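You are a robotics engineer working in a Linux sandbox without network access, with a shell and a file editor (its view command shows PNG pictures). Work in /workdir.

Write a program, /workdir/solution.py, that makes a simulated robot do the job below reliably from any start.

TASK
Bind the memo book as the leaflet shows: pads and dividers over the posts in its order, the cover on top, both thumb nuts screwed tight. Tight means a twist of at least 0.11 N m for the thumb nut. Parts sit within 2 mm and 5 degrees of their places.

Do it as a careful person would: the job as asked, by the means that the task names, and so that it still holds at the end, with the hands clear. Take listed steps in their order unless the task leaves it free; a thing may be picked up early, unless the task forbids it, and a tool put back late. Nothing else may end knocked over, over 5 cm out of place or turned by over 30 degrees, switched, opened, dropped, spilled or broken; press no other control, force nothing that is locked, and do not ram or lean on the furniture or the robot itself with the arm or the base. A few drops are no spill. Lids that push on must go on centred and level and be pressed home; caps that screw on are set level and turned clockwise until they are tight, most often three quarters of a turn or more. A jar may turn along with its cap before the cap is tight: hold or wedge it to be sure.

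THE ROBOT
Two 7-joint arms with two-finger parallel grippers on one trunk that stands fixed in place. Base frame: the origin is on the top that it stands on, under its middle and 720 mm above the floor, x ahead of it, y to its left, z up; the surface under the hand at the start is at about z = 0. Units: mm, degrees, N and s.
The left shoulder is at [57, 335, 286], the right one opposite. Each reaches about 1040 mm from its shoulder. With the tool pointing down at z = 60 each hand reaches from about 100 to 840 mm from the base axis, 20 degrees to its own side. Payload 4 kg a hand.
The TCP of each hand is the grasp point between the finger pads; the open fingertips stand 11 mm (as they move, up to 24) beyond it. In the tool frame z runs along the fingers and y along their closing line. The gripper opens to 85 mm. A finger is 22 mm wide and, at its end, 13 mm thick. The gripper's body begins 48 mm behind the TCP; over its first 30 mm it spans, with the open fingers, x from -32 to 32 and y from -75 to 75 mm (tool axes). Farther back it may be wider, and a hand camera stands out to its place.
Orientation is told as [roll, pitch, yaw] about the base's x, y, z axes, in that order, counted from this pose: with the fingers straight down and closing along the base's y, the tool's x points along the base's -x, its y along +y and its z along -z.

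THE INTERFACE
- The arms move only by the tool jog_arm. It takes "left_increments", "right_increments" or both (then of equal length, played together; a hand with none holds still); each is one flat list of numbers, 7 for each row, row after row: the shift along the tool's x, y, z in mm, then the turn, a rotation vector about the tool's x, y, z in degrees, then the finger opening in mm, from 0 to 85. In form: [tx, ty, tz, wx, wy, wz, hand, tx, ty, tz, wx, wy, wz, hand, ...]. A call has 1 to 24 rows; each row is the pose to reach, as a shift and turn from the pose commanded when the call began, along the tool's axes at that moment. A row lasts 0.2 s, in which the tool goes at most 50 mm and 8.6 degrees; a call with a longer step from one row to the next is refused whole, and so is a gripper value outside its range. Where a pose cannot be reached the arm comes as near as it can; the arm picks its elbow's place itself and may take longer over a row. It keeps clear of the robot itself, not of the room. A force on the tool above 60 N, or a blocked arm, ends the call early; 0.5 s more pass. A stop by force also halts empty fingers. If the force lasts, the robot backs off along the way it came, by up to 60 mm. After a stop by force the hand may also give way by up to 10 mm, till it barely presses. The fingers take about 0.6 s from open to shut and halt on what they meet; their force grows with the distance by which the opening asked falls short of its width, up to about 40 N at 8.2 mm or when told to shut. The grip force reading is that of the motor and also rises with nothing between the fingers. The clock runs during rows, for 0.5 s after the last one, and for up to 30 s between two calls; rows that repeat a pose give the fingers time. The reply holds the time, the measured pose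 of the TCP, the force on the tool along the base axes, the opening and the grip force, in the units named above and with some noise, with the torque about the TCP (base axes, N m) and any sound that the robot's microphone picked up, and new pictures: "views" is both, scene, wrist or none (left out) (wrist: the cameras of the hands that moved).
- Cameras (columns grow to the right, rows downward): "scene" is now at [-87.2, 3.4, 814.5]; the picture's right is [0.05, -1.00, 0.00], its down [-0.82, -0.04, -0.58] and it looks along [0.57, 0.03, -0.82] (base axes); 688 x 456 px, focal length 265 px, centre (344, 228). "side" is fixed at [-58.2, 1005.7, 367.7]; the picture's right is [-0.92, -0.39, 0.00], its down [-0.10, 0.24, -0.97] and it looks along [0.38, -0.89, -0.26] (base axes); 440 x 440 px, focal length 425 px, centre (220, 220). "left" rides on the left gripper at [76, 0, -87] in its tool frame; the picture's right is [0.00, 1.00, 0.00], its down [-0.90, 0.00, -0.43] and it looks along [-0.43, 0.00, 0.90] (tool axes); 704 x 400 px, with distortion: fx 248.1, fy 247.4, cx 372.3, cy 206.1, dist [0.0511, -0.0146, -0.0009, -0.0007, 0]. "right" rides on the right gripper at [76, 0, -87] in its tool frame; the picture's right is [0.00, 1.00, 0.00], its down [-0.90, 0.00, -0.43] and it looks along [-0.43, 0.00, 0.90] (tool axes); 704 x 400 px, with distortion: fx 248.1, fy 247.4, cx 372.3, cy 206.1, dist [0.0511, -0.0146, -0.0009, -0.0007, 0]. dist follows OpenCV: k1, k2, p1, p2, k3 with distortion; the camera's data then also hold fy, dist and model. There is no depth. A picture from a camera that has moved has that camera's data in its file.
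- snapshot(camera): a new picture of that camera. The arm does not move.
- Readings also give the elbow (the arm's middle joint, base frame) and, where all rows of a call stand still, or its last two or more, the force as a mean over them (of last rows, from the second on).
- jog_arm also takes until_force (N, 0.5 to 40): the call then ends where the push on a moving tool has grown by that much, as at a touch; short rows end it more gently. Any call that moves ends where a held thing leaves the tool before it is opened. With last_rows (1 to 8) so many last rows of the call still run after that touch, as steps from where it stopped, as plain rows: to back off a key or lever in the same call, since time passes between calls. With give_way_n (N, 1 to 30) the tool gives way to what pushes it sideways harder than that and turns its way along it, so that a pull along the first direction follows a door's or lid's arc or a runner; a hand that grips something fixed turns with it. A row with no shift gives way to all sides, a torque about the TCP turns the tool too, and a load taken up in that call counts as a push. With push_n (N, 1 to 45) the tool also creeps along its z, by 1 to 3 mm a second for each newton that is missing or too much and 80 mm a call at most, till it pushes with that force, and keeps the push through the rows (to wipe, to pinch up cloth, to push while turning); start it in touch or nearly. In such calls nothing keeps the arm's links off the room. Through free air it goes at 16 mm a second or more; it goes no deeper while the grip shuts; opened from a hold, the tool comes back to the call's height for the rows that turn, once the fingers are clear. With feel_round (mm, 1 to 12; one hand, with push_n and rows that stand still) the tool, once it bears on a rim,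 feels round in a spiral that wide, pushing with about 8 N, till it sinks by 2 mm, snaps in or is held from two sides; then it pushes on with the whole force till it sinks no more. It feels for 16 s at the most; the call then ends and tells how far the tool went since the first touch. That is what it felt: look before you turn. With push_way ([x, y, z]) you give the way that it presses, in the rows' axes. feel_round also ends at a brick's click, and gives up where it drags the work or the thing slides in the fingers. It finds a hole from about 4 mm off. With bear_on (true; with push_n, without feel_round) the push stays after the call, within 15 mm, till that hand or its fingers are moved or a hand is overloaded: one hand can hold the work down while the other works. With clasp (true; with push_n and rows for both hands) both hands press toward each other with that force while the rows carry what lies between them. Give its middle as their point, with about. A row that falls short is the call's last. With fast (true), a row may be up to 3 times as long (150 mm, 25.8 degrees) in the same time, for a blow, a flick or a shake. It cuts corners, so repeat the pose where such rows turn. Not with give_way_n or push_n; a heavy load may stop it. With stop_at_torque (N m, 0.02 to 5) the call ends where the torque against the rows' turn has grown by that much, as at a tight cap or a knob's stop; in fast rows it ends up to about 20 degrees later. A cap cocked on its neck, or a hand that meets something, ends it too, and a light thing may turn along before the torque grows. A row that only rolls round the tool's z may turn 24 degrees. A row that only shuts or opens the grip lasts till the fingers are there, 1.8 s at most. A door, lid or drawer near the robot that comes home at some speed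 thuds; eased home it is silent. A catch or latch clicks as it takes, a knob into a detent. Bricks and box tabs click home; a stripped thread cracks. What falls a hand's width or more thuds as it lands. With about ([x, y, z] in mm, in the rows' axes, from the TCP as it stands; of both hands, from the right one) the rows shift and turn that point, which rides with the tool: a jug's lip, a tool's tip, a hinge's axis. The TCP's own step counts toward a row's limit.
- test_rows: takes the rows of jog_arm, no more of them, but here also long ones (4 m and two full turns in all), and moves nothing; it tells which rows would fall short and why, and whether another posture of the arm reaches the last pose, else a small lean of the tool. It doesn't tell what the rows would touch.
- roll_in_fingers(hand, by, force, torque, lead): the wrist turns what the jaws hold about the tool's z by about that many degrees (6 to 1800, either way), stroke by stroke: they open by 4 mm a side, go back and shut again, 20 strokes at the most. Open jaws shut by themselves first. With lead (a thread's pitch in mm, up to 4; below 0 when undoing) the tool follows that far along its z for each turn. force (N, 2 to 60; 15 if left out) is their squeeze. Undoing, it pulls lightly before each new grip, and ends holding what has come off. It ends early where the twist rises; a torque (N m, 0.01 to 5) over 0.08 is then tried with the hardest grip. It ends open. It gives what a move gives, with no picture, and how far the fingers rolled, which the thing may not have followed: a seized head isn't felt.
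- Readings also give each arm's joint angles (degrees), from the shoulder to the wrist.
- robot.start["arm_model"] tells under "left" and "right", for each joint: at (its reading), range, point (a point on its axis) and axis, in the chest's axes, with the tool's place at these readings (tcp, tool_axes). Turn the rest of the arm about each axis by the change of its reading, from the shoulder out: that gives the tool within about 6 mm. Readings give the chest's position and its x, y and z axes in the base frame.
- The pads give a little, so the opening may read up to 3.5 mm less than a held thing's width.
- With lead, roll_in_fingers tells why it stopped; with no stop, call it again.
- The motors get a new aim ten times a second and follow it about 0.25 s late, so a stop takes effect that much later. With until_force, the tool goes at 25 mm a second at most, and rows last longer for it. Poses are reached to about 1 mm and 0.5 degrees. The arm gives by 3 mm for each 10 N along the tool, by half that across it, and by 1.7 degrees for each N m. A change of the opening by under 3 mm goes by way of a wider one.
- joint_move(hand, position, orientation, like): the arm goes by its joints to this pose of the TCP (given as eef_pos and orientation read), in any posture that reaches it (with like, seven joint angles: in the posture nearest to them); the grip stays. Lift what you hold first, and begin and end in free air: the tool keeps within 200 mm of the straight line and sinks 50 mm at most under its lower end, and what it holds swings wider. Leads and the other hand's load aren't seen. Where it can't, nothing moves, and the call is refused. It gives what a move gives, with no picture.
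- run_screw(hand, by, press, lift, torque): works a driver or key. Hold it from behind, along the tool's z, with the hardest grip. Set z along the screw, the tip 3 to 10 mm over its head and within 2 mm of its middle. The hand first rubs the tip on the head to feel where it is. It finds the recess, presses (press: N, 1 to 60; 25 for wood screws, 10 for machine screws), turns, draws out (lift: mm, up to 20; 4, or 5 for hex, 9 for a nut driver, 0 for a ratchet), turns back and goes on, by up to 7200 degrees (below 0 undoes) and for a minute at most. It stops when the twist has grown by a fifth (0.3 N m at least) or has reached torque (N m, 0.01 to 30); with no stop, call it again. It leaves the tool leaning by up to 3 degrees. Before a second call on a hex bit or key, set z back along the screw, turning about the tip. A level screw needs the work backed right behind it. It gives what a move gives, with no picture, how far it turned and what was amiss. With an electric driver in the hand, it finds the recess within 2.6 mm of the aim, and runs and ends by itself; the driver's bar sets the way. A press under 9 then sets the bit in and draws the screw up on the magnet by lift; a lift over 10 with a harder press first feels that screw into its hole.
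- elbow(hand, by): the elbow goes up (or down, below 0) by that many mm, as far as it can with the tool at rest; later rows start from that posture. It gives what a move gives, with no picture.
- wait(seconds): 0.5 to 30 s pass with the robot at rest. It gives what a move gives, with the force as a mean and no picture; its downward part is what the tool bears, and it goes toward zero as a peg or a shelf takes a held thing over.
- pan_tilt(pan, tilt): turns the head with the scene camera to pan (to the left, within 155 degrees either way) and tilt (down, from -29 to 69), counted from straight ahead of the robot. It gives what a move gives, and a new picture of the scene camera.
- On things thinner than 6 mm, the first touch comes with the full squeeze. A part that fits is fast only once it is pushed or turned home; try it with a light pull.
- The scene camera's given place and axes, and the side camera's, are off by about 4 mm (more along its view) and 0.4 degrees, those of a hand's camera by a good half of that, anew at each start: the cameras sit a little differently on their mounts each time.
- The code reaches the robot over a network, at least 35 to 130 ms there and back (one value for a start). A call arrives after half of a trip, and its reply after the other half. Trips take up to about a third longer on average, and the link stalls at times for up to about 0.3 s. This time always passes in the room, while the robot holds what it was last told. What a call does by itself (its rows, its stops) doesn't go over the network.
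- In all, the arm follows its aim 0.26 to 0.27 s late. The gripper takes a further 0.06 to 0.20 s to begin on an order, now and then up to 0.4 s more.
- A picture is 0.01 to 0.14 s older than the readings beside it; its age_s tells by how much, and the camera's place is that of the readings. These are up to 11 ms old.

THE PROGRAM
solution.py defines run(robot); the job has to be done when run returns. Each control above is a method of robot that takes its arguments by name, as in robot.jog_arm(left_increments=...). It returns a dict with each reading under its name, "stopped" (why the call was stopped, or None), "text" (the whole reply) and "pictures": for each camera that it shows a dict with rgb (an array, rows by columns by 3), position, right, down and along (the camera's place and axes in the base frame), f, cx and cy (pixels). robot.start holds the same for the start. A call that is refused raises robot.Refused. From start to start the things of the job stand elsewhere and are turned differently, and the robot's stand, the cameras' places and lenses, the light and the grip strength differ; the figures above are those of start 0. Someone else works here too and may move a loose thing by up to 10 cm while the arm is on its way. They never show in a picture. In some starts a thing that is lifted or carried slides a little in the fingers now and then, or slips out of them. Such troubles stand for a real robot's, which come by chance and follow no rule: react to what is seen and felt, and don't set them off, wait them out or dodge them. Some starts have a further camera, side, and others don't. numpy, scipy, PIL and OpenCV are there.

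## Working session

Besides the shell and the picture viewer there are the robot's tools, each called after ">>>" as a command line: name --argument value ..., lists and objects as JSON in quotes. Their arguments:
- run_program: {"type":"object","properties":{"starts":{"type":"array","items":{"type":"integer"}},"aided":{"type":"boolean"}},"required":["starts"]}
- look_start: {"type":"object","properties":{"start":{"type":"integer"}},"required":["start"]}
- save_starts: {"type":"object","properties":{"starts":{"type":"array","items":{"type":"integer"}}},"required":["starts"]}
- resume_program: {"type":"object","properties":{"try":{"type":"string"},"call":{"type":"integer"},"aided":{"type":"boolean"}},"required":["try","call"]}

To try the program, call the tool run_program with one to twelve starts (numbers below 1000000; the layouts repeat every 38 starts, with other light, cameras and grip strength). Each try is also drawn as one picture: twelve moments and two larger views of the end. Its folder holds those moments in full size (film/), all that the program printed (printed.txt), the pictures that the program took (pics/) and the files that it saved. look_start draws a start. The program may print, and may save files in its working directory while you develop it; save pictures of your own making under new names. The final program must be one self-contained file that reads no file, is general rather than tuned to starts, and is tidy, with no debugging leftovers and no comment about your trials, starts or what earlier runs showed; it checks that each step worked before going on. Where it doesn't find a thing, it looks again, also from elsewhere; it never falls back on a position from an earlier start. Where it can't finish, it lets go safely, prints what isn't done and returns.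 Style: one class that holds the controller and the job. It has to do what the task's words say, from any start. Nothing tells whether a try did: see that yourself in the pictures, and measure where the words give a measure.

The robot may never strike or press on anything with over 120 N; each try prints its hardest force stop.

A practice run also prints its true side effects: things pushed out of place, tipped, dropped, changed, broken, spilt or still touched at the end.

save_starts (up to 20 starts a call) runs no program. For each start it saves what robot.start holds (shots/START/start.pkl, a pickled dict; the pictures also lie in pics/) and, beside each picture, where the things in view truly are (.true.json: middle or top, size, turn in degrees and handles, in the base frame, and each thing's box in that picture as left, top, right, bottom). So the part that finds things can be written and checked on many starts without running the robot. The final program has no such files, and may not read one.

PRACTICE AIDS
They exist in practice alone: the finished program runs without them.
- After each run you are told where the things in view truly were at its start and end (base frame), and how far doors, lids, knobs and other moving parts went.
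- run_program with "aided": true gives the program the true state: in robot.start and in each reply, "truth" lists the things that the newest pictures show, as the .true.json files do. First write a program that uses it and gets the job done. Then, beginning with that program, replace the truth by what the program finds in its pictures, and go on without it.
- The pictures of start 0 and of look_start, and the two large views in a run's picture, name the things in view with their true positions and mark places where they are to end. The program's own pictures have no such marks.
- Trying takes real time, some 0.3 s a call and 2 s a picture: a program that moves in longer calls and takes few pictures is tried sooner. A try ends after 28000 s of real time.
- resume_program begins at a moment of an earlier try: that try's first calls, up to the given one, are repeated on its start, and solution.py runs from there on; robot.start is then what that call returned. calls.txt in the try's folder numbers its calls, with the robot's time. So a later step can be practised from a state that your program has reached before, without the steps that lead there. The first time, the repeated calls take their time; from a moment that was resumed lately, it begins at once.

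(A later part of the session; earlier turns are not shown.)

```bash
cd /workdir; wc -l dev/parts/*; cut -c1-260 runs/010_start4/log.txt | head -64; echo ...; grep -n "bring cover" runs/010_start4/log.txt; tail -1 runs/010_start4/log.txt
```

```text
    42 dev/parts/a_head.py
   170 dev/parts/b_geom.py
    38 dev/parts/c_cam.py
   238 dev/parts/d_fit.py
   287 dev/parts/e_find.py
    66 dev/parts/f_leaflet.py
   177 dev/parts/g_grasp.py
   274 dev/parts/m_motion.py
   171 dev/parts/n_world.py
   229 dev/parts/o_pick.py
   186 dev/parts/p_job.py
  1878 total
  16.6  =calibrate left (9, 9, 0, 0, 0, 3) -> True (289.9,-219.9,8.0 y-90 t0.0) mount[ 74.3   1.8 -85.6]
  38.6  =read_leaflet -> ['pink', 'orange', 'yellow', 'teal', 'green', 'purple', 'blue'] (492.2,-222.9,0.0 y0 t0.0)
  80.6  =calibrate right (0.7, 0.7, 0, 0, 0, 0.5) -> True (289.8,-219.9,8.0 y-90 t0.0) mount[ 74.4   2.2 -86.7]
  97.6  =take_in 6items [ 289.7 -224.4    0. ] 480 -> None green(54.8,143.8,6.7 y129 t2.3)s0.94 pink(152.9,-70.5,3.0 y153 t0.8)s0.90 yellow(240.7,-399.5,5.7 y-178 t1.1)s0.96 blue(393.7,-356.4,2.5 y46 t0.2)s0.84 cover(446.9,122.0,9.7 y-83 t22.4)s0.88 orange(215
  97.6  sweep all_found
  97.6  bring pink thread
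  97.6   next move[pink(152.9,-70.5,3.0 y153 t0.8) s0.90 book=True ['l0.2', 'r0.5', 'l1.1', 'r1.7']] 1.1s
 112.0   =take_in 2items [152.9 -70.5   3. ] 160 -> None pink(153.2,-70.3,3.7 y153 t0.4)s0.93 err[ 0.2 -0.3 -0.3]y-0t0 nut(191.9,-162.0,7.5 y-0 t0.0)s0.73 err[-0.1  0.  -0.5]y0t0
 112.0   next move[pink(153.2,-70.3,3.7 y153 t0.4) s0.93 book=True ['l0.0', 'r0.5', 'l1.4', 'r1.7']] 0.7s
 112.0   pick move[pink(153.2,-70.3,3.7 y153 t0.4) s0.93 book=True ['l0.0', 'r0.5', 'l1.4', 'r1.7']]
 116.2     fit pink(153.2,-69.7,3.0 y153 t0.5) s0.93  err[ 0.2  0.3 -1. ]y-0t0
 116.2    =still_there pink(153.3,-70.1,3.6 y153 t0.5) s0.93 view -> True  err[ 0.3 -0.1 -0.4]y-0t1
 117.8    reach_down grasp[l<153.3,-69.9,21.6 y153 t1> c0.0 u-0 p0 r0 o69 b6.5 rm1.5/4.7]
 124.9     =creep left <153.3,-69.9,21.6 y153 t1> 3.5 10 -> True <153.0,-70.7,21.1 y152 t0> F[-1.2  1.3  0.1] w69.3
 124.9    =reach_down -> True <153.0,-70.7,21.1 y152 t0> F[-1.2  1.3  0.1] w69.3
 126.6    =set_opening left 47.0 -> True <153.1,-70.7,21.1 y152 t0> F[ 0.2 -0.5  1. ] w55.9
 128.5    =creep left <153.1,-70.7,41.1 y152 t0> 15 0 -> True <152.9,-70.3,41.0 y152 t0> F[-0.2 -0.6 -0.8] w55.9
 130.2    =still_held -> True grip[-0.7 -0.1 17.9] p-0.3 r0.5 fit0.85 err[ 0.3 -0.1 -1.3]y0t0
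 130.2   =pick -> True 
 130.2   thread
 134.9    =still_held -> True grip[-0.7  0.3 17.9] p0.1 r0.7 fit0.88 err[ 0.4  0.1 -1.5]y-0t1
 140.7    =creep left <289.4,-219.5,71.9 y-90 t0> 4.5 20 -> True <289.7,-218.5,72.3 y-90 t0> F[-0.5 -0.8 -0.8] w55.9
 143.9    =creep left <289.7,-218.5,30.3 y-90 t0> 4.5 4 -> True <289.3,-218.4,29.7 y-90 t0> F[-0.1  1.1  0.3] w55.9
 143.9    =slide_down 8.4 -> True bottom 7.8
 145.2    =set_opening left 66.9 -> True <289.4,-218.4,29.8 y-90 t0> F[-0.5 -0.5  0.2] w66.7
 147.4    lies_bound left pink
 151.0      fit pink(289.6,-218.9,11.6 y-90 t0.5) s0.88  err[ 0.6  0.1 -0.4]y-0t1
 151.0     =measure_posts view -> None (289.9,-219.6,8.0 y-90 t0.0)
 151.0    =lies_bound -> True 
 151.0   =thread -> True 
 151.0  bring orange thread
 151.0   next move[orange(215.9,109.7,17.9 y-93 t1.3) s0.97 book=True ['l0.0', 'l0.5', 'r0.6', 'r0.7']] 0.9s
 156.9   =take_in 2items [215.9 109.7  17.9] 160 -> None green(54.8,144.0,7.2 y129 t3.7)s0.96 err[ 0.8 -0.  -0.8]y-0t1 orange(215.9,110.0,18.9 y-92 t0.2)s0.97 err[ 0.6  0.5 -0.1]y1t0
 156.9   next move[orange(215.9,110.0,18.9 y-92 t0.2) s0.97 book=True ['l0.0', 'l0.5', 'r0.6', 'r0.6']] 0.7s
 156.9   pick move[orange(215.9,110.0,18.9 y-92 t0.2) s0.97 book=True ['l0.0', 'l0.5', 'r0.6', 'r0.6']]
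 160.5     fit orange(215.9,110.0,19.1 y-92 t0.6) s0.94  err[0.7 0.5 0. ]y1t1
 160.5    =still_there orange(215.9,109.9,18.9 y-92 t0.2) s0.97 view -> True  err[ 0.6  0.5 -0.1]y1t0
 162.0    reach_down grasp[l<215.9,109.9,35.3 y-92 t0> c0.0 u0 p-0 r0 o69 b4.5 rm9.6/12.8]
 169.0     =creep left <215.9,109.9,35.3 y-92 t0> 3.5 10 -> True <216.3,109.4,34.5 y-93 t0> F[ 0.7 -0.2  0.3] w68.8
 169.0    =reach_down -> True <216.3,109.4,34.5 y-93 t0> F[ 0.7 -0.2  0.3] w68.8
 171.0    =set_opening left 47.0 -> True <216.5,109.4,34.6 y-93 t0> F[-0.1  0.1  0. ] w55.9
 172.8    =creep left <216.5,109.4,54.6 y-93 t0> 15 0 -> True <217.2,110.4,53.9 y-93 t0> F[-0.3 -0.5  0.3] w55.9
 174.5    =still_held -> True grip[-0.2  0.1 15.8] p0.0 r0.5 fit0.90 err[-0.4 -0.8 -0.5]y0t0
 174.5   =pick -> True 
 174.5   thread
 177.3    =still_held -> True grip[ 0.1  0.1 15.8] p0.2 r0.5 fit0.89 err[ 0.4 -0.3 -0.6]y-0t0
 183.2    =creep left <289.6,-220.5,66.8 y-90 t0> 4.5 20 -> True <288.7,-220.4,66.4 y-90 t0> F[-0.2  0.2  0.4] w55.9
 185.8    =creep left <288.7,-220.4,36.7 y-90 t0> 4.5 4 -> True <289.1,-220.5,36.6 y-90 t0> F[-0.7 -0.8  0.9] w55.9
 185.8    =slide_down 19.9 -> True bottom 19.8
 187.6    =set_opening left 66.9 -> True <289.1,-220.5,36.7 y-90 t0> F[ 0.  -0.3  0.1] w67.5
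 189.1    lies_bound left orange
 190.5      fit orange(289.3,-220.0,17.5 y-90 t0.7) s0.83  err[0.3 0.5 0.5]y0t1
 190.5     =measure_posts view -> None (289.6,-220.4,8.0 y-90 t0.0)
 190.5    =lies_bound -> True 
 190.5   =thread -> True 
 190.5  bring yellow thread
 190.5   next move[yellow(240.7,-399.5,5.7 y-178 t1.1) s0.96 book=True ['r1.1', 'r1.6', 'l6.6']] 0.8s
 199.9   =take_in 2items [ 240.7 -399.5    5.7] 160 -> None yellow(241.0,-399.9,4.2 y-178 t0.2)s0.93 err[-0.   0.1  0.2]y0t0 purple(229.2,-518.8,18.7 y-98 t0.4)s0.91 err[ 0.2 -0.3 -0.3]y-0t0
 199.9   next move[yellow(241.0,-399.9,4.2 y-178 t0.2) s0.93 book=True ['r1.1', 'r1.5', 'l5.1']] 0.8s
 199.9   pick move[yellow(241.0,-399.9,4.2 y-178 t0.2) s0.93 book=True ['r1.1', 'r1.5', 'l5.1']]
 205.8     fit yellow(241.1,-399.8,4.7 y-178 t1.1) s0.93  err[0.1 0.2 0.7]y0t1
 205.8    =still_there yellow(241.0,-399.9,4.3 y-178 t0.3) s0.93 view -> True  err[-0.   0.1  0.3]y0t0
 207.6    reach_down grasp[r<256.1,-399.3,21.4 y-178 t10> c1.1 u-15 p-10 r0 o69 b6.3 rm0.0/3.2]
 214.6     =creep right <256.2,-399.3,22.4 y-178 t10> 3.5 10 -> False <255.8,-399.7,23.8 y-178 t10> F[-0.4  0.   0.1] w69.1
...
196: 466.7  bring cover thread
 828.1  END bound 7 tight 0 real 1048 cpu 72 pics 116
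```

```bash
cd /workdir; awk '/bring cover/{f=1} f' runs/010_start4/log.txt | cut -c1-230 | head -60
```

```text
 466.7  bring cover thread
 466.7   next move[cover(446.9,122.0,9.7 y-83 t22.4) s0.88 book=True ['l8.5', 'l8.7', 'r8.8', 'r9.2']] 0.4s
 476.3   =take_in 2items [446.9 122.    9.7] 160 -> None cover(446.3,122.1,11.4 y-83 t21.7)s0.88 err[ 0.3  0.1 -0.6]y-0t-0
 476.3   next move[cover(446.3,122.1,11.4 y-83 t21.7) s0.88 book=True ['l6.8', 'l7.2', 'r7.4', 'r7.4']] 0.4s
 476.3   pick move[cover(446.3,122.1,11.4 y-83 t21.7) s0.88 book=True ['l6.8', 'l7.2', 'r7.4', 'r7.4']]
 478.8     fit cover(446.0,122.4,10.6 y-83 t21.5) s0.93  err[ 0.   0.4 -1.4]y-0t-1
 478.8    =still_there cover(446.2,122.1,11.4 y-83 t21.8) s0.88 view -> True  err[ 0.2  0.1 -0.6]y-0t-0
 480.1    reach_down grasp[l<447.8,118.3,23.4 y97 t6> c6.9 u4 p-0 r-16 o70 b2.4 rm0.0/2.6]
 487.5     =creep left <447.2,118.2,17.8 y97 t6> 3.5 10 -> False <447.2,117.8,20.5 y97 t6> F[ 0.1 -0.7  2. ] w70.2
 488.5    =reach_down -> True <447.3,118.2,21.3 y96 t6> F[ 0.  -1.   0.3] w70.2
 490.5    =set_opening left 47.6 -> True <449.1,117.8,26.9 y96 t5> F[-1.2  1.1 10.1] w50.0
 492.8    =set_opening left 69.6 -> True <448.7,117.6,28.9 y96 t5> F[ 0.8  0.  -0.5] w70.3
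 494.7   =pick -> False 
 494.7   next move[cover(446.2,122.1,11.4 y-83 t21.8) s0.88 book=True ['l7.0', 'l7.5', 'r7.6', 'r7.7']] 0.4s
 498.3   =take_in 2items [446.2 122.1  11.4] 160 -> None cover(450.0,122.3,10.4 y-83 t20.0)s0.89 err[ 0.   0.3 -0.6]y-0t-0
 498.3   next move[cover(450.0,122.3,10.4 y-83 t20.0) s0.89 book=True ['l8.7', 'l9.2', 'r9.3', 'r9.4']] 0.4s
 498.3   pick move[cover(450.0,122.3,10.4 y-83 t20.0) s0.89 book=True ['l8.7', 'l9.2', 'r9.3', 'r9.4']]
 500.7     fit cover(450.0,122.5,10.1 y-83 t20.0) s0.94  err[ 0.   0.5 -0.9]y-0t-0
 500.7    =still_there cover(450.1,122.3,10.4 y-83 t19.9) s0.89 view -> True  err[ 0.1  0.3 -0.6]y-0t-0
 502.1    reach_down grasp[l<452.9,106.6,23.0 y97 t5> c8.8 u16 p-0 r-15 o70 b1.6 rm0.0/2.9]
 509.1     =creep left <452.4,106.5,17.1 y97 t5> 3.5 10 -> False <452.8,106.4,19.8 y97 t5> F[-0.4  0.  -0.2] w70.6
 510.2    =reach_down -> True <452.9,106.5,21.9 y97 t5> F[-0.6 -0.1 -0.2] w70.6
 512.2    =set_opening left 47.8 -> True <453.5,105.9,27.3 y97 t4> F[-3.4  0.9 12.5] w48.5
 514.4    =set_opening left 69.8 -> True <453.1,105.9,28.1 y97 t4> F[-0.3 -0.6  0.4] w69.5
 516.3   =pick -> False 
 516.3   next move[cover(450.1,122.3,10.4 y-83 t19.9) s0.89 book=True ['l9.4', 'l9.8', 'r10.0', 'r10.0']] 0.3s
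 519.9   =take_in 2items [450.1 122.3  10.4] 160 -> None cover(455.3,122.4,9.6 y-83 t18.3)s0.89 err[ 0.3  0.4 -1.4]y0t0
 519.9   next move[cover(455.3,122.4,9.6 y-83 t18.3) s0.89 book=True ['l7.7', 'l8.2', 'r8.3', 'r8.4']] 0.4s
 519.9   pick move[cover(455.3,122.4,9.6 y-83 t18.3) s0.89 book=True ['l7.7', 'l8.2', 'r8.3', 'r8.4']]
 522.2     fit cover(455.2,122.6,9.6 y-83 t18.6) s0.94  err[ 0.2  0.6 -1.4]y0t1
 522.2    =still_there cover(455.3,122.4,9.7 y-83 t18.5) s0.89 view -> True  err[ 0.3  0.4 -1.3]y0t0
 523.6    reach_down grasp[l<459.8,94.8,22.7 y97 t4> c8.4 u28 p-0 r-14 o70 b2.1 rm0.0/3.1]
 531.0     =creep left <459.3,94.7,16.7 y97 t4> 3.5 10 -> False <459.6,95.0,19.4 y98 t4> F[ 0.3 -0.3  0.9] w70.2
 532.1    =reach_down -> True <459.4,95.3,21.1 y98 t4> F[-0.1  0.9  0. ] w70.2
 533.6    =set_opening left 48.0 -> True <459.2,93.9,26.5 y97 t4> F[-4.3  0.  11.3] w50.4
 535.9    =set_opening left 70.0 -> True <459.2,93.8,28.2 y98 t4> F[ 0.9 -0.4 -0.2] w70.4
 537.7   =pick -> False 
 537.7   next move[cover(455.3,122.4,9.7 y-83 t18.5) s0.89 book=True ['l8.5', 'l8.9', 'r9.1', 'r9.1']] 0.4s
 541.4   =take_in 2items [455.3 122.4   9.7] 160 -> None cover(458.9,122.6,3.8 y-83 t6.7)s0.95 err[-0.1 -0.4 -1.2]y-0t1
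 541.4   next move[cover(458.9,122.6,3.8 y-83 t6.7) s0.95 book=True ['l2.4', 'l2.9', 'r3.3', 'r3.3']] 0.4s
 541.4   pick move[cover(458.9,122.6,3.8 y-83 t6.7) s0.95 book=True ['l2.4', 'l2.9', 'r3.3', 'r3.3']]
 543.7     fit cover(458.4,122.5,3.7 y-83 t6.3) s0.93  err[-0.6 -0.5 -1.3]y-0t0
 543.7    =still_there cover(458.8,122.5,3.9 y-83 t6.7) s0.95 view -> True  err[-0.2 -0.5 -1.1]y-0t1
 545.2    reach_down grasp[l<461.2,114.8,22.6 y97 t5> c2.5 u8 p-0 r-2 o71 b2.1 rm0.0/3.0]
 552.6     =creep left <460.7,114.7,16.6 y97 t5> 3.5 10 -> False <460.4,115.2,19.3 y97 t5> F[-0.6  0.1  1.6] w71.1
 553.7    =reach_down -> True <461.1,114.1,21.8 y97 t5> F[-0.4  0.2 -0.9] w71.1
 555.6    ! jog_arm stopped in row 2 (left hand): the held thing left the tool; the commanded pose is now the measured one  
 555.6    =set_opening left 49.1 -> False <463.8,113.2,25.5 y97 t4> F[-0.3 -0.1  3.2] w49.1
 556.9    =set_opening left 71.1 -> True <463.0,113.7,24.2 y97 t4> F[ 1.3  0.  -0.2] w70.9
 558.7   =pick -> False 
 558.7   next move[cover(458.8,122.5,3.9 y-83 t6.7) s0.95 book=True ['l2.7', 'l3.2', 'r3.3', 'r3.4']] 0.3s
 562.3   =take_in 2items [458.8 122.5   3.9] 160 -> None cover(460.1,122.4,0.9 y-84 t0.8)s0.96 err[ 0.1 -0.6 -1.1]y-0t1
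 562.3   next move[cover(460.1,122.4,0.9 y-84 t0.8) s0.96 book=True ['l10.8', 'l11.2', 'r11.4', 'r11.4']] 0.3s
 562.3   pick move[cover(460.1,122.4,0.9 y-84 t0.8) s0.96 book=True ['l10.8', 'l11.2', 'r11.4', 'r11.4']]
 564.7     fit cover(459.8,122.8,0.8 y-84 t0.3) s0.92  err[-0.2 -0.2 -1.2]y-0t0
 564.7    =still_there cover(460.1,122.4,0.9 y-84 t0.7) s0.96 view -> True  err[ 0.1 -0.6 -1.1]y-0t1
 566.1    reach_down grasp[l<464.2,82.7,21.4 y96 t1> c11.4 u40 p-0 r0 o71 b1.5 rm1.7/0.0]
 573.1     =creep left <464.1,82.7,18.4 y96 t1> 3.5 10 -> False <464.3,82.9,21.3 y96 t1> F[ 0.7 -0.1  1.6] w71.4
 574.2    =reach_down -> True <464.2,82.6,21.6 y95 t0> F[-0.1 -0.1  2.2] w71.4
 575.5    =set_opening left 49.0 -> True <465.3,81.2,26.3 y95 t1> F[ 0.6 -1.3 11.1] w49.6
```

```bash
cd /workdir; awk '/bring cover/{f=1} f' runs/010_start4/log.txt | tail -n +61 | grep -v "next\|fit \|take_in\|pick\|still_there" | cut -c1-170 | head -70; sed -n 64,195p runs/010_start4/log.txt | grep "reach_down g\|slide_down\|still_held\|fit \|!\|travel\|disagree" | cut -c1-170 | head -40
```

```text
 577.4    =set_opening left 71.0 -> True <465.2,81.5,26.5 y95 t1> F[-0.2  0.8  0.3] w71.1
 828.1  END bound 7 tight 0 real 1048 cpu 72 pics 116
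 236.5     fit yellow(196.2,-331.6,3.5 y-174 t0.4) s0.93  err[ 0.2  0.4 -0.5]y0t0
 238.3    reach_down grasp[l<196.3,-331.7,21.5 y-174 t1> c0.0 u0 p-0 r-0 o69 b6.5 rm1.4/4.5]
 250.7    =still_held -> True grip[-1.2  0.  17.7] p-0.5 r-0.5 fit0.82 err[ 0.2  0.4 -0.1]y-0t0
 254.3    =still_held -> True grip[-1.4  0.3 17.9] p-0.1 r-0.3 fit0.89 err[ 0.5  0.1 -0.8]y-0t0
 263.1    =slide_down 18.4 -> True bottom 19.4
 267.4      fit yellow(290.6,-219.2,22.0 y-90 t0.9) s0.90  err[ 0.6 -0.2 -0. ]y-0t1
 281.8     fit teal(401.3,-544.4,19.7 y-99 t0.5) s0.93  err[0.3 0.1 0.7]y-1t0
 283.3    reach_down grasp[r<401.2,-544.4,35.3 y81 t0> c0.0 u-0 p-0 r-0 o69 b4.5 rm9.5/12.6]
 295.5    =still_held -> True grip[-0.8  0.4 16.4] p-0.3 r0.1 fit0.90 err[-0.3 -0.1  0. ]y-1t0
 299.0    =still_held -> True grip[-0.7  0.4 16.6] p0.1 r0.6 fit0.88 err[-0.4 -0.5  0.3]y-1t1
 307.1    =slide_down 29.1 -> True bottom 29.3
 311.3      fit teal(291.2,-218.8,27.5 y-90 t0.5) s0.87  err[ 0.2 -0.3  0.5]y0t0
 330.9    =travel right <45.4,146.0,99.5 y129 t4> -> False <8.1,170.6,110.5 y69 t0> F[0.5 0.9 0.8] w85.3 q[ 89.  39. -11.  91.   9.  51. 146.]
 330.9    =travel right <45.4,146.0,99.5 y-51 t4> -> False <8.1,170.6,110.5 y69 t0> F[0.5 0.9 0.8] w85.3 q[ 89.  39. -11.  91.   9.  51. 146.]
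 349.9     fit green(54.3,144.2,6.9 y129 t4.1) s0.92  err[ 0.3  0.2 -1.1]y-0t1
 351.6    reach_down grasp[l<72.6,119.7,25.6 y-51 t9> c2.3 u-31 p10 r-0 o69 b6.5 rm0.4/4.0]
 363.4    =still_held -> True grip[28.2 -0.2 23.5] p10.2 r-0.1 fit0.91 err[ 0.2  0.3 -0.3]y0t0
 368.4    =still_held -> True grip[28.6 -0.6 23.3] p10.2 r-0.2 fit0.83 err[ 0.3 -0.4 -0.7]y-0t0
 376.7    =slide_down 28.4 -> True bottom 28.8
 381.2      fit green(290.4,-220.4,31.4 y-90 t0.2) s0.88  err[ 0.4 -0.4 -0.6]y-0t0
 387.8   =travel right <171.1,-519.6,121.2 y-98 t0> -> False <279.1,-537.4,121.5 y-98 t0> F[ 0.4 -0.3 -0.8] w85.3 q[ -2.  23.  55. 130. -29.  41. 158.]
 396.6     fit purple(229.5,-518.9,20.6 y-99 t0.7) s0.90  err[ 0.5 -0.3  1.5]y-1t1
 398.0    reach_down grasp[r<229.4,-519.0,35.5 y-99 t0> c0.0 u0 p-0 r0 o69 b4.5 rm9.6/12.7]
 410.3    =still_held -> True grip[ 0.9  0.6 17.1] p0.1 r-0.2 fit0.91 err[ 1.1 -0.2  0.4]y-0t0
 413.2    =still_held -> True grip[ 0.9  0.6 16.9] p0.0 r-0.4 fit0.90 err[0.8 0.3 0.4]y-0t-0
 420.8    =slide_down 38.7 -> True bottom 38.5
 425.0      fit purple(291.1,-219.9,37.9 y-90 t0.5) s0.90  err[0.1 0.6 0.9]y-0t0
 433.7     fit blue(393.1,-355.9,4.6 y46 t0.3) s0.90  err[0.1 0.1 0.6]y0t0
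 435.2    reach_down grasp[r<393.3,-356.1,21.6 y-134 t0> c0.0 u-0 p-0 r-0 o69 b6.5 rm1.7/4.9]
 447.1    =still_held -> True grip[ 0.9  0.5 16.3] p0.3 r-0.1 fit0.80 err[ 0.1 -0.1 -0.1]y-0t1
 452.1    =still_held -> True grip[ 0.8  0.2 16.3] p0.1 r0.1 fit0.89 err[-0.4  0.1  0.1]y-0t0
 460.0    =slide_down 38.4 -> True bottom 38.9
 466.7      fit blue(291.2,-219.2,42.0 y-90 t0.4) s0.92  err[ 0.2 -0.2  1. ]y-0t0
```

View /workdir/runs/010_start4/film.png

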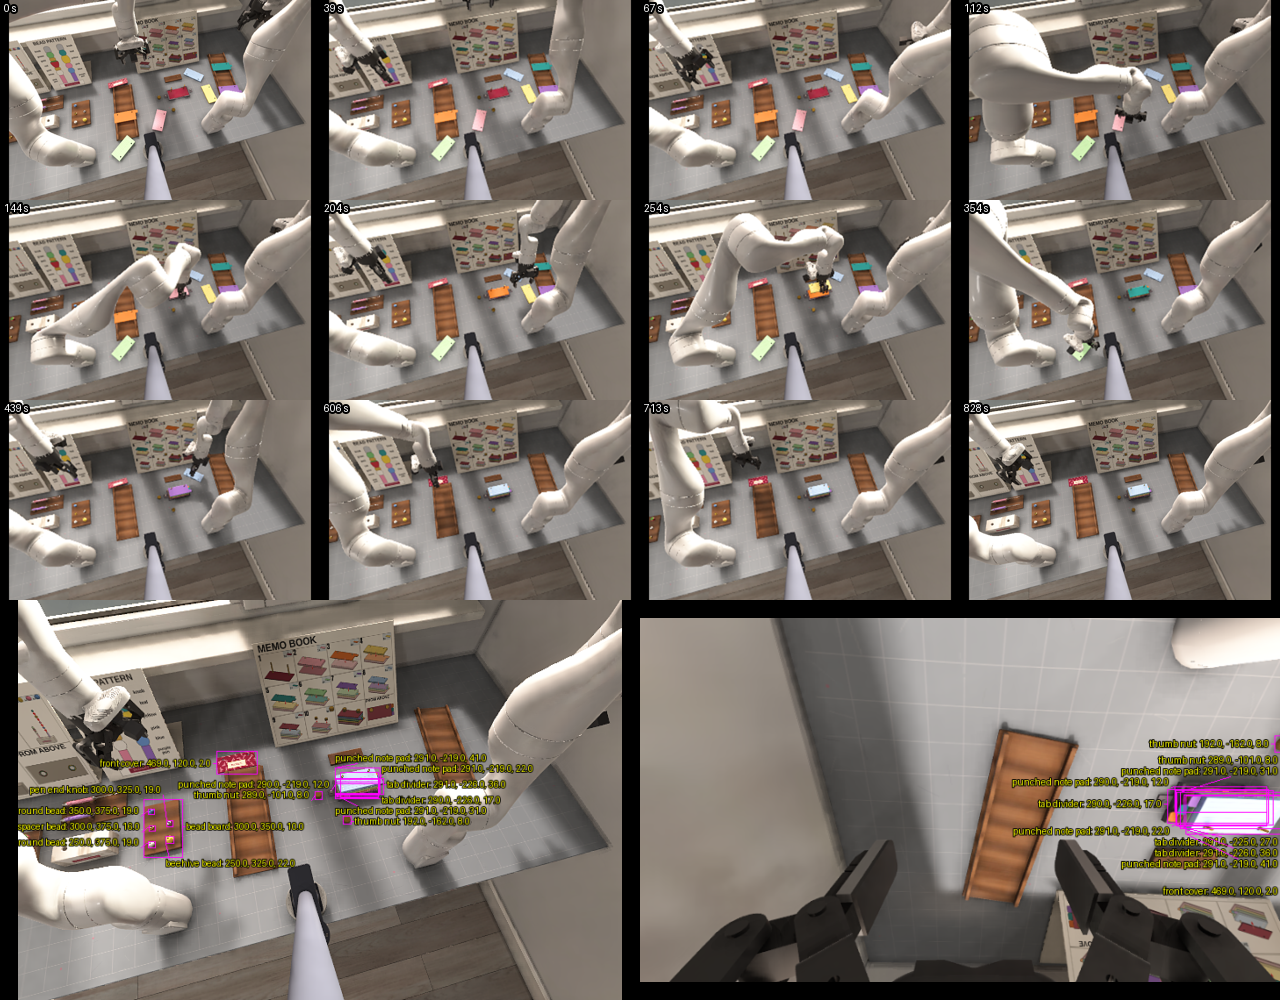

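```bash
cd /workdir; wc -l dev/parts/*.py; cat dev/mk.sh; cat dev/parts/a_head.py dev/parts/b_geom.py dev/parts/c_cam.py
```

```text
    42 dev/parts/a_head.py
   170 dev/parts/b_geom.py
    38 dev/parts/c_cam.py
   238 dev/parts/d_fit.py
   287 dev/parts/e_find.py
    66 dev/parts/f_leaflet.py
   177 dev/parts/g_grasp.py
   274 dev/parts/m_motion.py
   171 dev/parts/n_world.py
   229 dev/parts/o_pick.py
   186 dev/parts/p_job.py
  1878 total
#!/bin/bash
cd /workdir; cat dev/parts/*.py > solution.py
[ "$1" = final ] || cat dev/trace.py >> solution.py
python -m py_compile solution.py && (python -m pyflakes solution.py 2>/dev/null | head); wc -l solution.py
"""Binds the memo book: threads the pages over the posts in the leaflet's order and screws both nuts tight.

Units are mm, degrees and N. A pose is a 4 x 4 matrix in the base frame. A sheet's frame lies in its middle, with x
along its length, y toward its holes and z out of its face; the book's frame is that of the back cover's face.
"""
import itertools
from types import SimpleNamespace

import cv2
import numpy as np
from scipy import ndimage
from scipy.optimize import least_squares, linear_sum_assignment
from scipy.spatial.transform import Rotation

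HANDS = ("left", "right")
SIDE = {"left": 1, "right": -1}
UP = np.array([0.0, 0.0, 1.0])
TOOL_DOWN = np.diag([-1.0, 1.0, -1.0])

PADS = ("pink", "yellow", "green", "blue")
DIVIDERS = ("orange", "teal", "purple")
PAGES = PADS + DIVIDERS
SHEET_SIZE = {**dict.fromkeys(PADS, (118.0, 56.0, 8.0)), **dict.fromkeys(DIVIDERS, (118.0, 56.0, 2.0)),
              "cover": (120.0, 58.0, 3.0)}
TAB_PLACE = {"orange": 18.0, "teal": 0.0, "purple": -18.0}
HOLES = np.array([[-40.0, 18.0], [40.0, 18.0]])
HOLE_RADIUS = 3.5
BOOK_FACE, POST_TOP, POST_RADIUS, TIP_RADIUS = 8.0, 57.0, 2.5, 1.5
REST_SIZE, NUT_BOARD_SIZE = (330.0, 120.0, 6.0), (110.0, 40.0, 8.0)
NUT_RADIUS, NUT_HEIGHT, THREAD_PITCH = 10.3, 15.0, 0.8
TIGHT, TIGHTEN_TO = 0.11, 0.16

# Against the table's grey: hue, its spread, weakest and strongest tint, darkest and lightest brightness.
COLOURS = {"pink": (-33, 18, 0.06, 0.33, 0.05, 9), "yellow": (22, 7, 0.08, 0.65, 0.15, 9),
           "green": (62, 30, 0.06, 0.27, 0.0, 9), "blue": (180, 18, 0.06, 0.28, -0.3, 9),
           "orange": (13, 8, 0.15, 1.4, -0.1, 9), "teal": (147, 12, 0.2, 1.4, -9, 9),
           "purple": (-105, 18, 0.14, 0.6, -0.5, 9), "crimson": (-42, 11, 0.3, 1.6, -9, 9),
           "cover": (-38, 14, 0.15, 1.6, -9, 9), "wood": (-3, 5, 0.15, 0.75, -9, 0.2), "brass": (17, 5, 0.45, 1.4, -9, 0.4)}
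SHEET_HUES = {"pink": (-31, 20), "yellow": (21, 10), "green": (66, 30), "blue": (180, 24), "orange": (7, 10),
              "teal": (147, 15), "purple": (-105, 25), "cover": (-38, 25)}
PRINTED_HUES = {"pink": (-48, 12), "yellow": (22, 7), "green": (87, 18), "blue": (-178, 11), "orange": (1, 7),
                "teal": (150, 11), "purple": (-121, 15)}

# ---------------------------------------------------------------------------------------------------------- poses

def turn(vector):
    """Rotation matrix of a rotation vector in degrees."""
    return cv2.Rodrigues(np.radians(np.asarray(vector, float)))[0]


def turn_vector(rotation):
    return Rotation.from_matrix(rotation).as_rotvec(degrees=True)


def frame(position=(0, 0, 0), rotation=np.eye(3)):
    pose = np.eye(4)
    pose[:3, :3], pose[:3, 3] = rotation, position
    return pose


def inverse(pose):
    return frame(-pose[:3, :3].T @ pose[:3, 3], pose[:3, :3].T)


def apply(pose, points):
    return np.asarray(points, float) @ pose[:3, :3].T + pose[:3, 3]


def shifted(pose, shift):
    return frame(pose[:3, 3] + shift, pose[:3, :3])


def step_pose(step):
    """Pose of a shift followed by a rotation vector."""
    return frame(step[:3], turn(step[3:6]))


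def pose_gap(a, b):
    """Distance and angle between two poses."""
    return np.linalg.norm(a[:3, 3] - b[:3, 3]), np.linalg.norm(turn_vector(a[:3, :3].T @ b[:3, :3]))


def unit(vector):
    return vector / np.maximum(np.linalg.norm(vector, axis=-1, keepdims=True), 1e-9)


def wrap(angle):
    return (angle + 180) % 360 - 180


def heading(vector):
    return np.degrees(np.arctan2(vector[1], vector[0]))


def tilt_of(axis):
    return np.degrees(np.arccos(np.clip(abs(axis[2]), 0, 1)))


def tool_pose(position, yaw, pitch=0.0):
    """A tool that points down; a positive pitch raises its camera's side."""
    return frame(position, turn(UP * yaw) @ TOOL_DOWN @ turn([0, pitch, 0]))


def yaw_and_lean(pose):
    """Splits a tool's orientation into its yaw and the rotation vector that leans it from the vertical."""
    axis = np.cross(-UP, pose[:3, 2])
    lean = unit(axis) * np.degrees(np.arctan2(np.linalg.norm(axis), -pose[2, 2]))
    return heading((turn(-lean) @ pose[:3, :3] @ TOOL_DOWN)[:, 0]), lean


def line(start, end, step=45.0, turn_step=8.0):
    """Poses along the straight way from one pose to another, without the first."""
    distance, angle = pose_gap(start, end)
    count = max(1, int(np.ceil(max(distance / step, angle / turn_step))))
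    change = turn_vector(start[:3, :3].T @ end[:3, :3])
    return [frame(start[:3, 3] + (end[:3, 3] - start[:3, 3]) * u, start[:3, :3] @ turn(change * u))
            for u in np.arange(1, count + 1) / count]


def grid(*axes):
    return np.array(list(itertools.product(*axes)), float)


def box(pose, size):
    return pose, np.asarray(size, float) / 2


def box_distance(points, solid):
    """Signed distance of points from a box."""
    pose, half = solid
    beyond = np.abs((points - pose[:3, 3]) @ pose[:3, :3]) - half
    return np.linalg.norm(np.maximum(beyond, 0), axis=-1) + np.minimum(beyond.max(-1), 0)


# -------------------------------------------------------------------------------------------------- arm and hand

def arm_state(model, joints):
    """Tool pose, joint places and joint axes in the base frame."""
    pose, places, axes = model.chest, [], []
    for point, axis, angle in zip(model.points, model.axes, joints - model.at):
        places.append(pose[:3, :3] @ point + pose[:3, 3])
        axes.append(pose[:3, :3] @ axis)
        rotation = turn(axis * angle)
        pose = pose @ frame(point - rotation @ point, rotation)
    return pose @ model.tool, np.array(places), np.array(axes)


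def follow(model, joints, target, rounds=2):
    """Joint angles after the smallest joint motion toward a pose, as the arm's controller makes it."""
    for _ in range(rounds):
        pose, places, axes = arm_state(model, joints)
        jacobian = np.vstack([np.cross(axes, pose[:3, 3] - places).T / 1000, axes.T])
        error = np.r_[(target[:3, 3] - pose[:3, 3]) / 1000, cv2.Rodrigues(target[:3, :3] @ pose[:3, :3].T)[0][:, 0]]
        change = np.degrees(jacobian.T @ np.linalg.solve(jacobian @ jacobian.T + 1e-5 * np.eye(6), error))
        joints = joints + change * min(1.0, 25 / max(np.abs(change).max(), 1e-9))
    return joints


def wrist_reach(model, tool):
    return np.linalg.norm(tool[:3, 3] - tool[:3, 2] * model.hand_length - model.shoulder)


def within_reach(model, tool):
    return 245 < wrist_reach(model, tool) < model.upper_arm + model.forearm - 8


def upright_posture(model, target):
    """Joint angles that reach a pose with the elbow up, or None where the wrist is out of reach."""
    if not within_reach(model, target):
        return None
    wrist = apply(target, [0, 0, -model.hand_length]) - model.shoulder
    reach, upper, fore = np.linalg.norm(wrist), model.upper_arm, model.forearm
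    bend = np.degrees(np.arccos((reach ** 2 - upper ** 2 - fore ** 2) / (2 * upper * fore)))
    rise = np.degrees(np.arcsin(wrist[2] / reach) + np.arccos((upper ** 2 + reach ** 2 - fore ** 2) / (2 * upper * reach)))
    signs = np.sign(model.axes[[0, 6], 2]) * -1
    joints = np.array([-heading(wrist) * signs[0], 90 - rise, 0, bend, 0, 90 + rise - bend,
                       wrap(180 - yaw_and_lean(target)[0] + heading(wrist)) * signs[1]])
    joints = follow(model, joints, target, 8)
    joints[6] = wrap(joints[6])
    return joints if pose_gap(arm_state(model, joints)[0], target)[0] < 2 else None


def joint_room(model, joints):
    """Degrees left to the nearest joint limit."""
    return min((joints - model.limits[:, 0]).min(), (model.limits[:, 1] - joints).min())


def fingertip(opening):
    """How far the fingertips stand beyond the TCP."""
    return float(np.interp(opening, [0, 21, 40, 56, 62, 66.5, 70, 78, 85],
                           [24.5, 24.1, 22.4, 19.7, 18.4, 17.3, 16.2, 13.7, 11.0]))


def hand_spheres(opening):
    """Spheres (x, y, z, radius in the tool frame) that cover the hand and the wrist."""
    half, tip = opening / 2, fingertip(opening)
    pair = [(0, half + 5, tip - 11, 12), (0, half + 12, tip - 36, 16), (0, half + 18, tip - 60, 18), (0, 40, -80, 26)]
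    return np.array([(x, y * sign, z, r) for x, y, z, r in pair for sign in (-1, 1)]
                    + [(0, 0, -85, 42), (0, 0, -135, 42), (0, 0, -190, 46), (0, 0, -250, 50), (0, 0, -310, 55),
                       (80, 0, -100, 32), (50, -25, -170, 28), (50, 25, -170, 28)], float)


def link_spheres(model, joints):
    """Spheres on the elbow and on the middles of the upper arm and the forearm, in the base frame."""
    shoulder, elbow, wrist = arm_state(model, joints)[1][[1, 3, 5]]
    return np.array([(*elbow, 62), (*(elbow + wrist) / 2, 55), (*(elbow + shoulder) / 2, 60)])


def clearance(poses, spheres, solids):
    """The least gap between boxes and spheres that ride on a frame through some poses."""
    centres = np.array([apply(pose, spheres[:, :3]) for pose in poses])
    return min((box_distance(centres, solid) - spheres[:, 3]).min() for solid in solids)

# -------------------------------------------------------------------------------------------------------- cameras

def camera_pose(view):
    return view.tool @ view.mount


def project(view, points, camera=None):
    """Pixels of points in the base frame; those outside of the lens's field come out far outside the picture."""
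    camera = camera_pose(view) if camera is None else camera
    local = (np.asarray(points, float) - camera[:3, 3]) @ camera[:3, :3]
    depth = np.maximum(local[..., 2], 1e-3)
    x, y = local[..., 0] / depth, local[..., 1] / depth
    k1, k2, p1, p2, k3 = view.dist
    r2 = np.minimum(x * x + y * y, 3.4)
    radial = 1 + r2 * (k1 + r2 * (k2 + r2 * k3))
    u = view.lens[0, 0] * (x * radial + 2 * p1 * x * y + p2 * (r2 + 2 * x * x)) + view.lens[0, 2]
    v = view.lens[1, 1] * (y * radial + 2 * p2 * x * y + p1 * (r2 + 2 * y * y)) + view.lens[1, 2]
    return np.clip(np.stack([u, v], -1), -2000, 2000)


def on_level(view, pixels, z):
    """Where the rays of pixels meet the level plane at height z."""
    pixels = np.asarray(pixels, float)
    flat = cv2.undistortPoints(pixels.reshape(-1, 1, 2), view.lens, view.dist)[:, 0]
    camera = camera_pose(view)
    rays = np.c_[flat, np.ones(len(flat))] @ camera[:3, :3].T
    points = camera[:3, 3] + rays * ((z - camera[2, 3]) / np.minimum(rays[:, 2:], -1e-3))
    return points.reshape(pixels.shape[:-1] + (3,))


def sample(image, pixels, smooth=True):
    """Values of an image at pixels, zero outside of it."""
    shape = pixels.shape[:-1]
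    flat = pixels.reshape(-1, shape[-1], 2).astype(np.float32)
    values = cv2.remap(image, flat, None, cv2.INTER_LINEAR if smooth else cv2.INTER_NEAREST)
    return values.reshape(shape + image.shape[2:])
```

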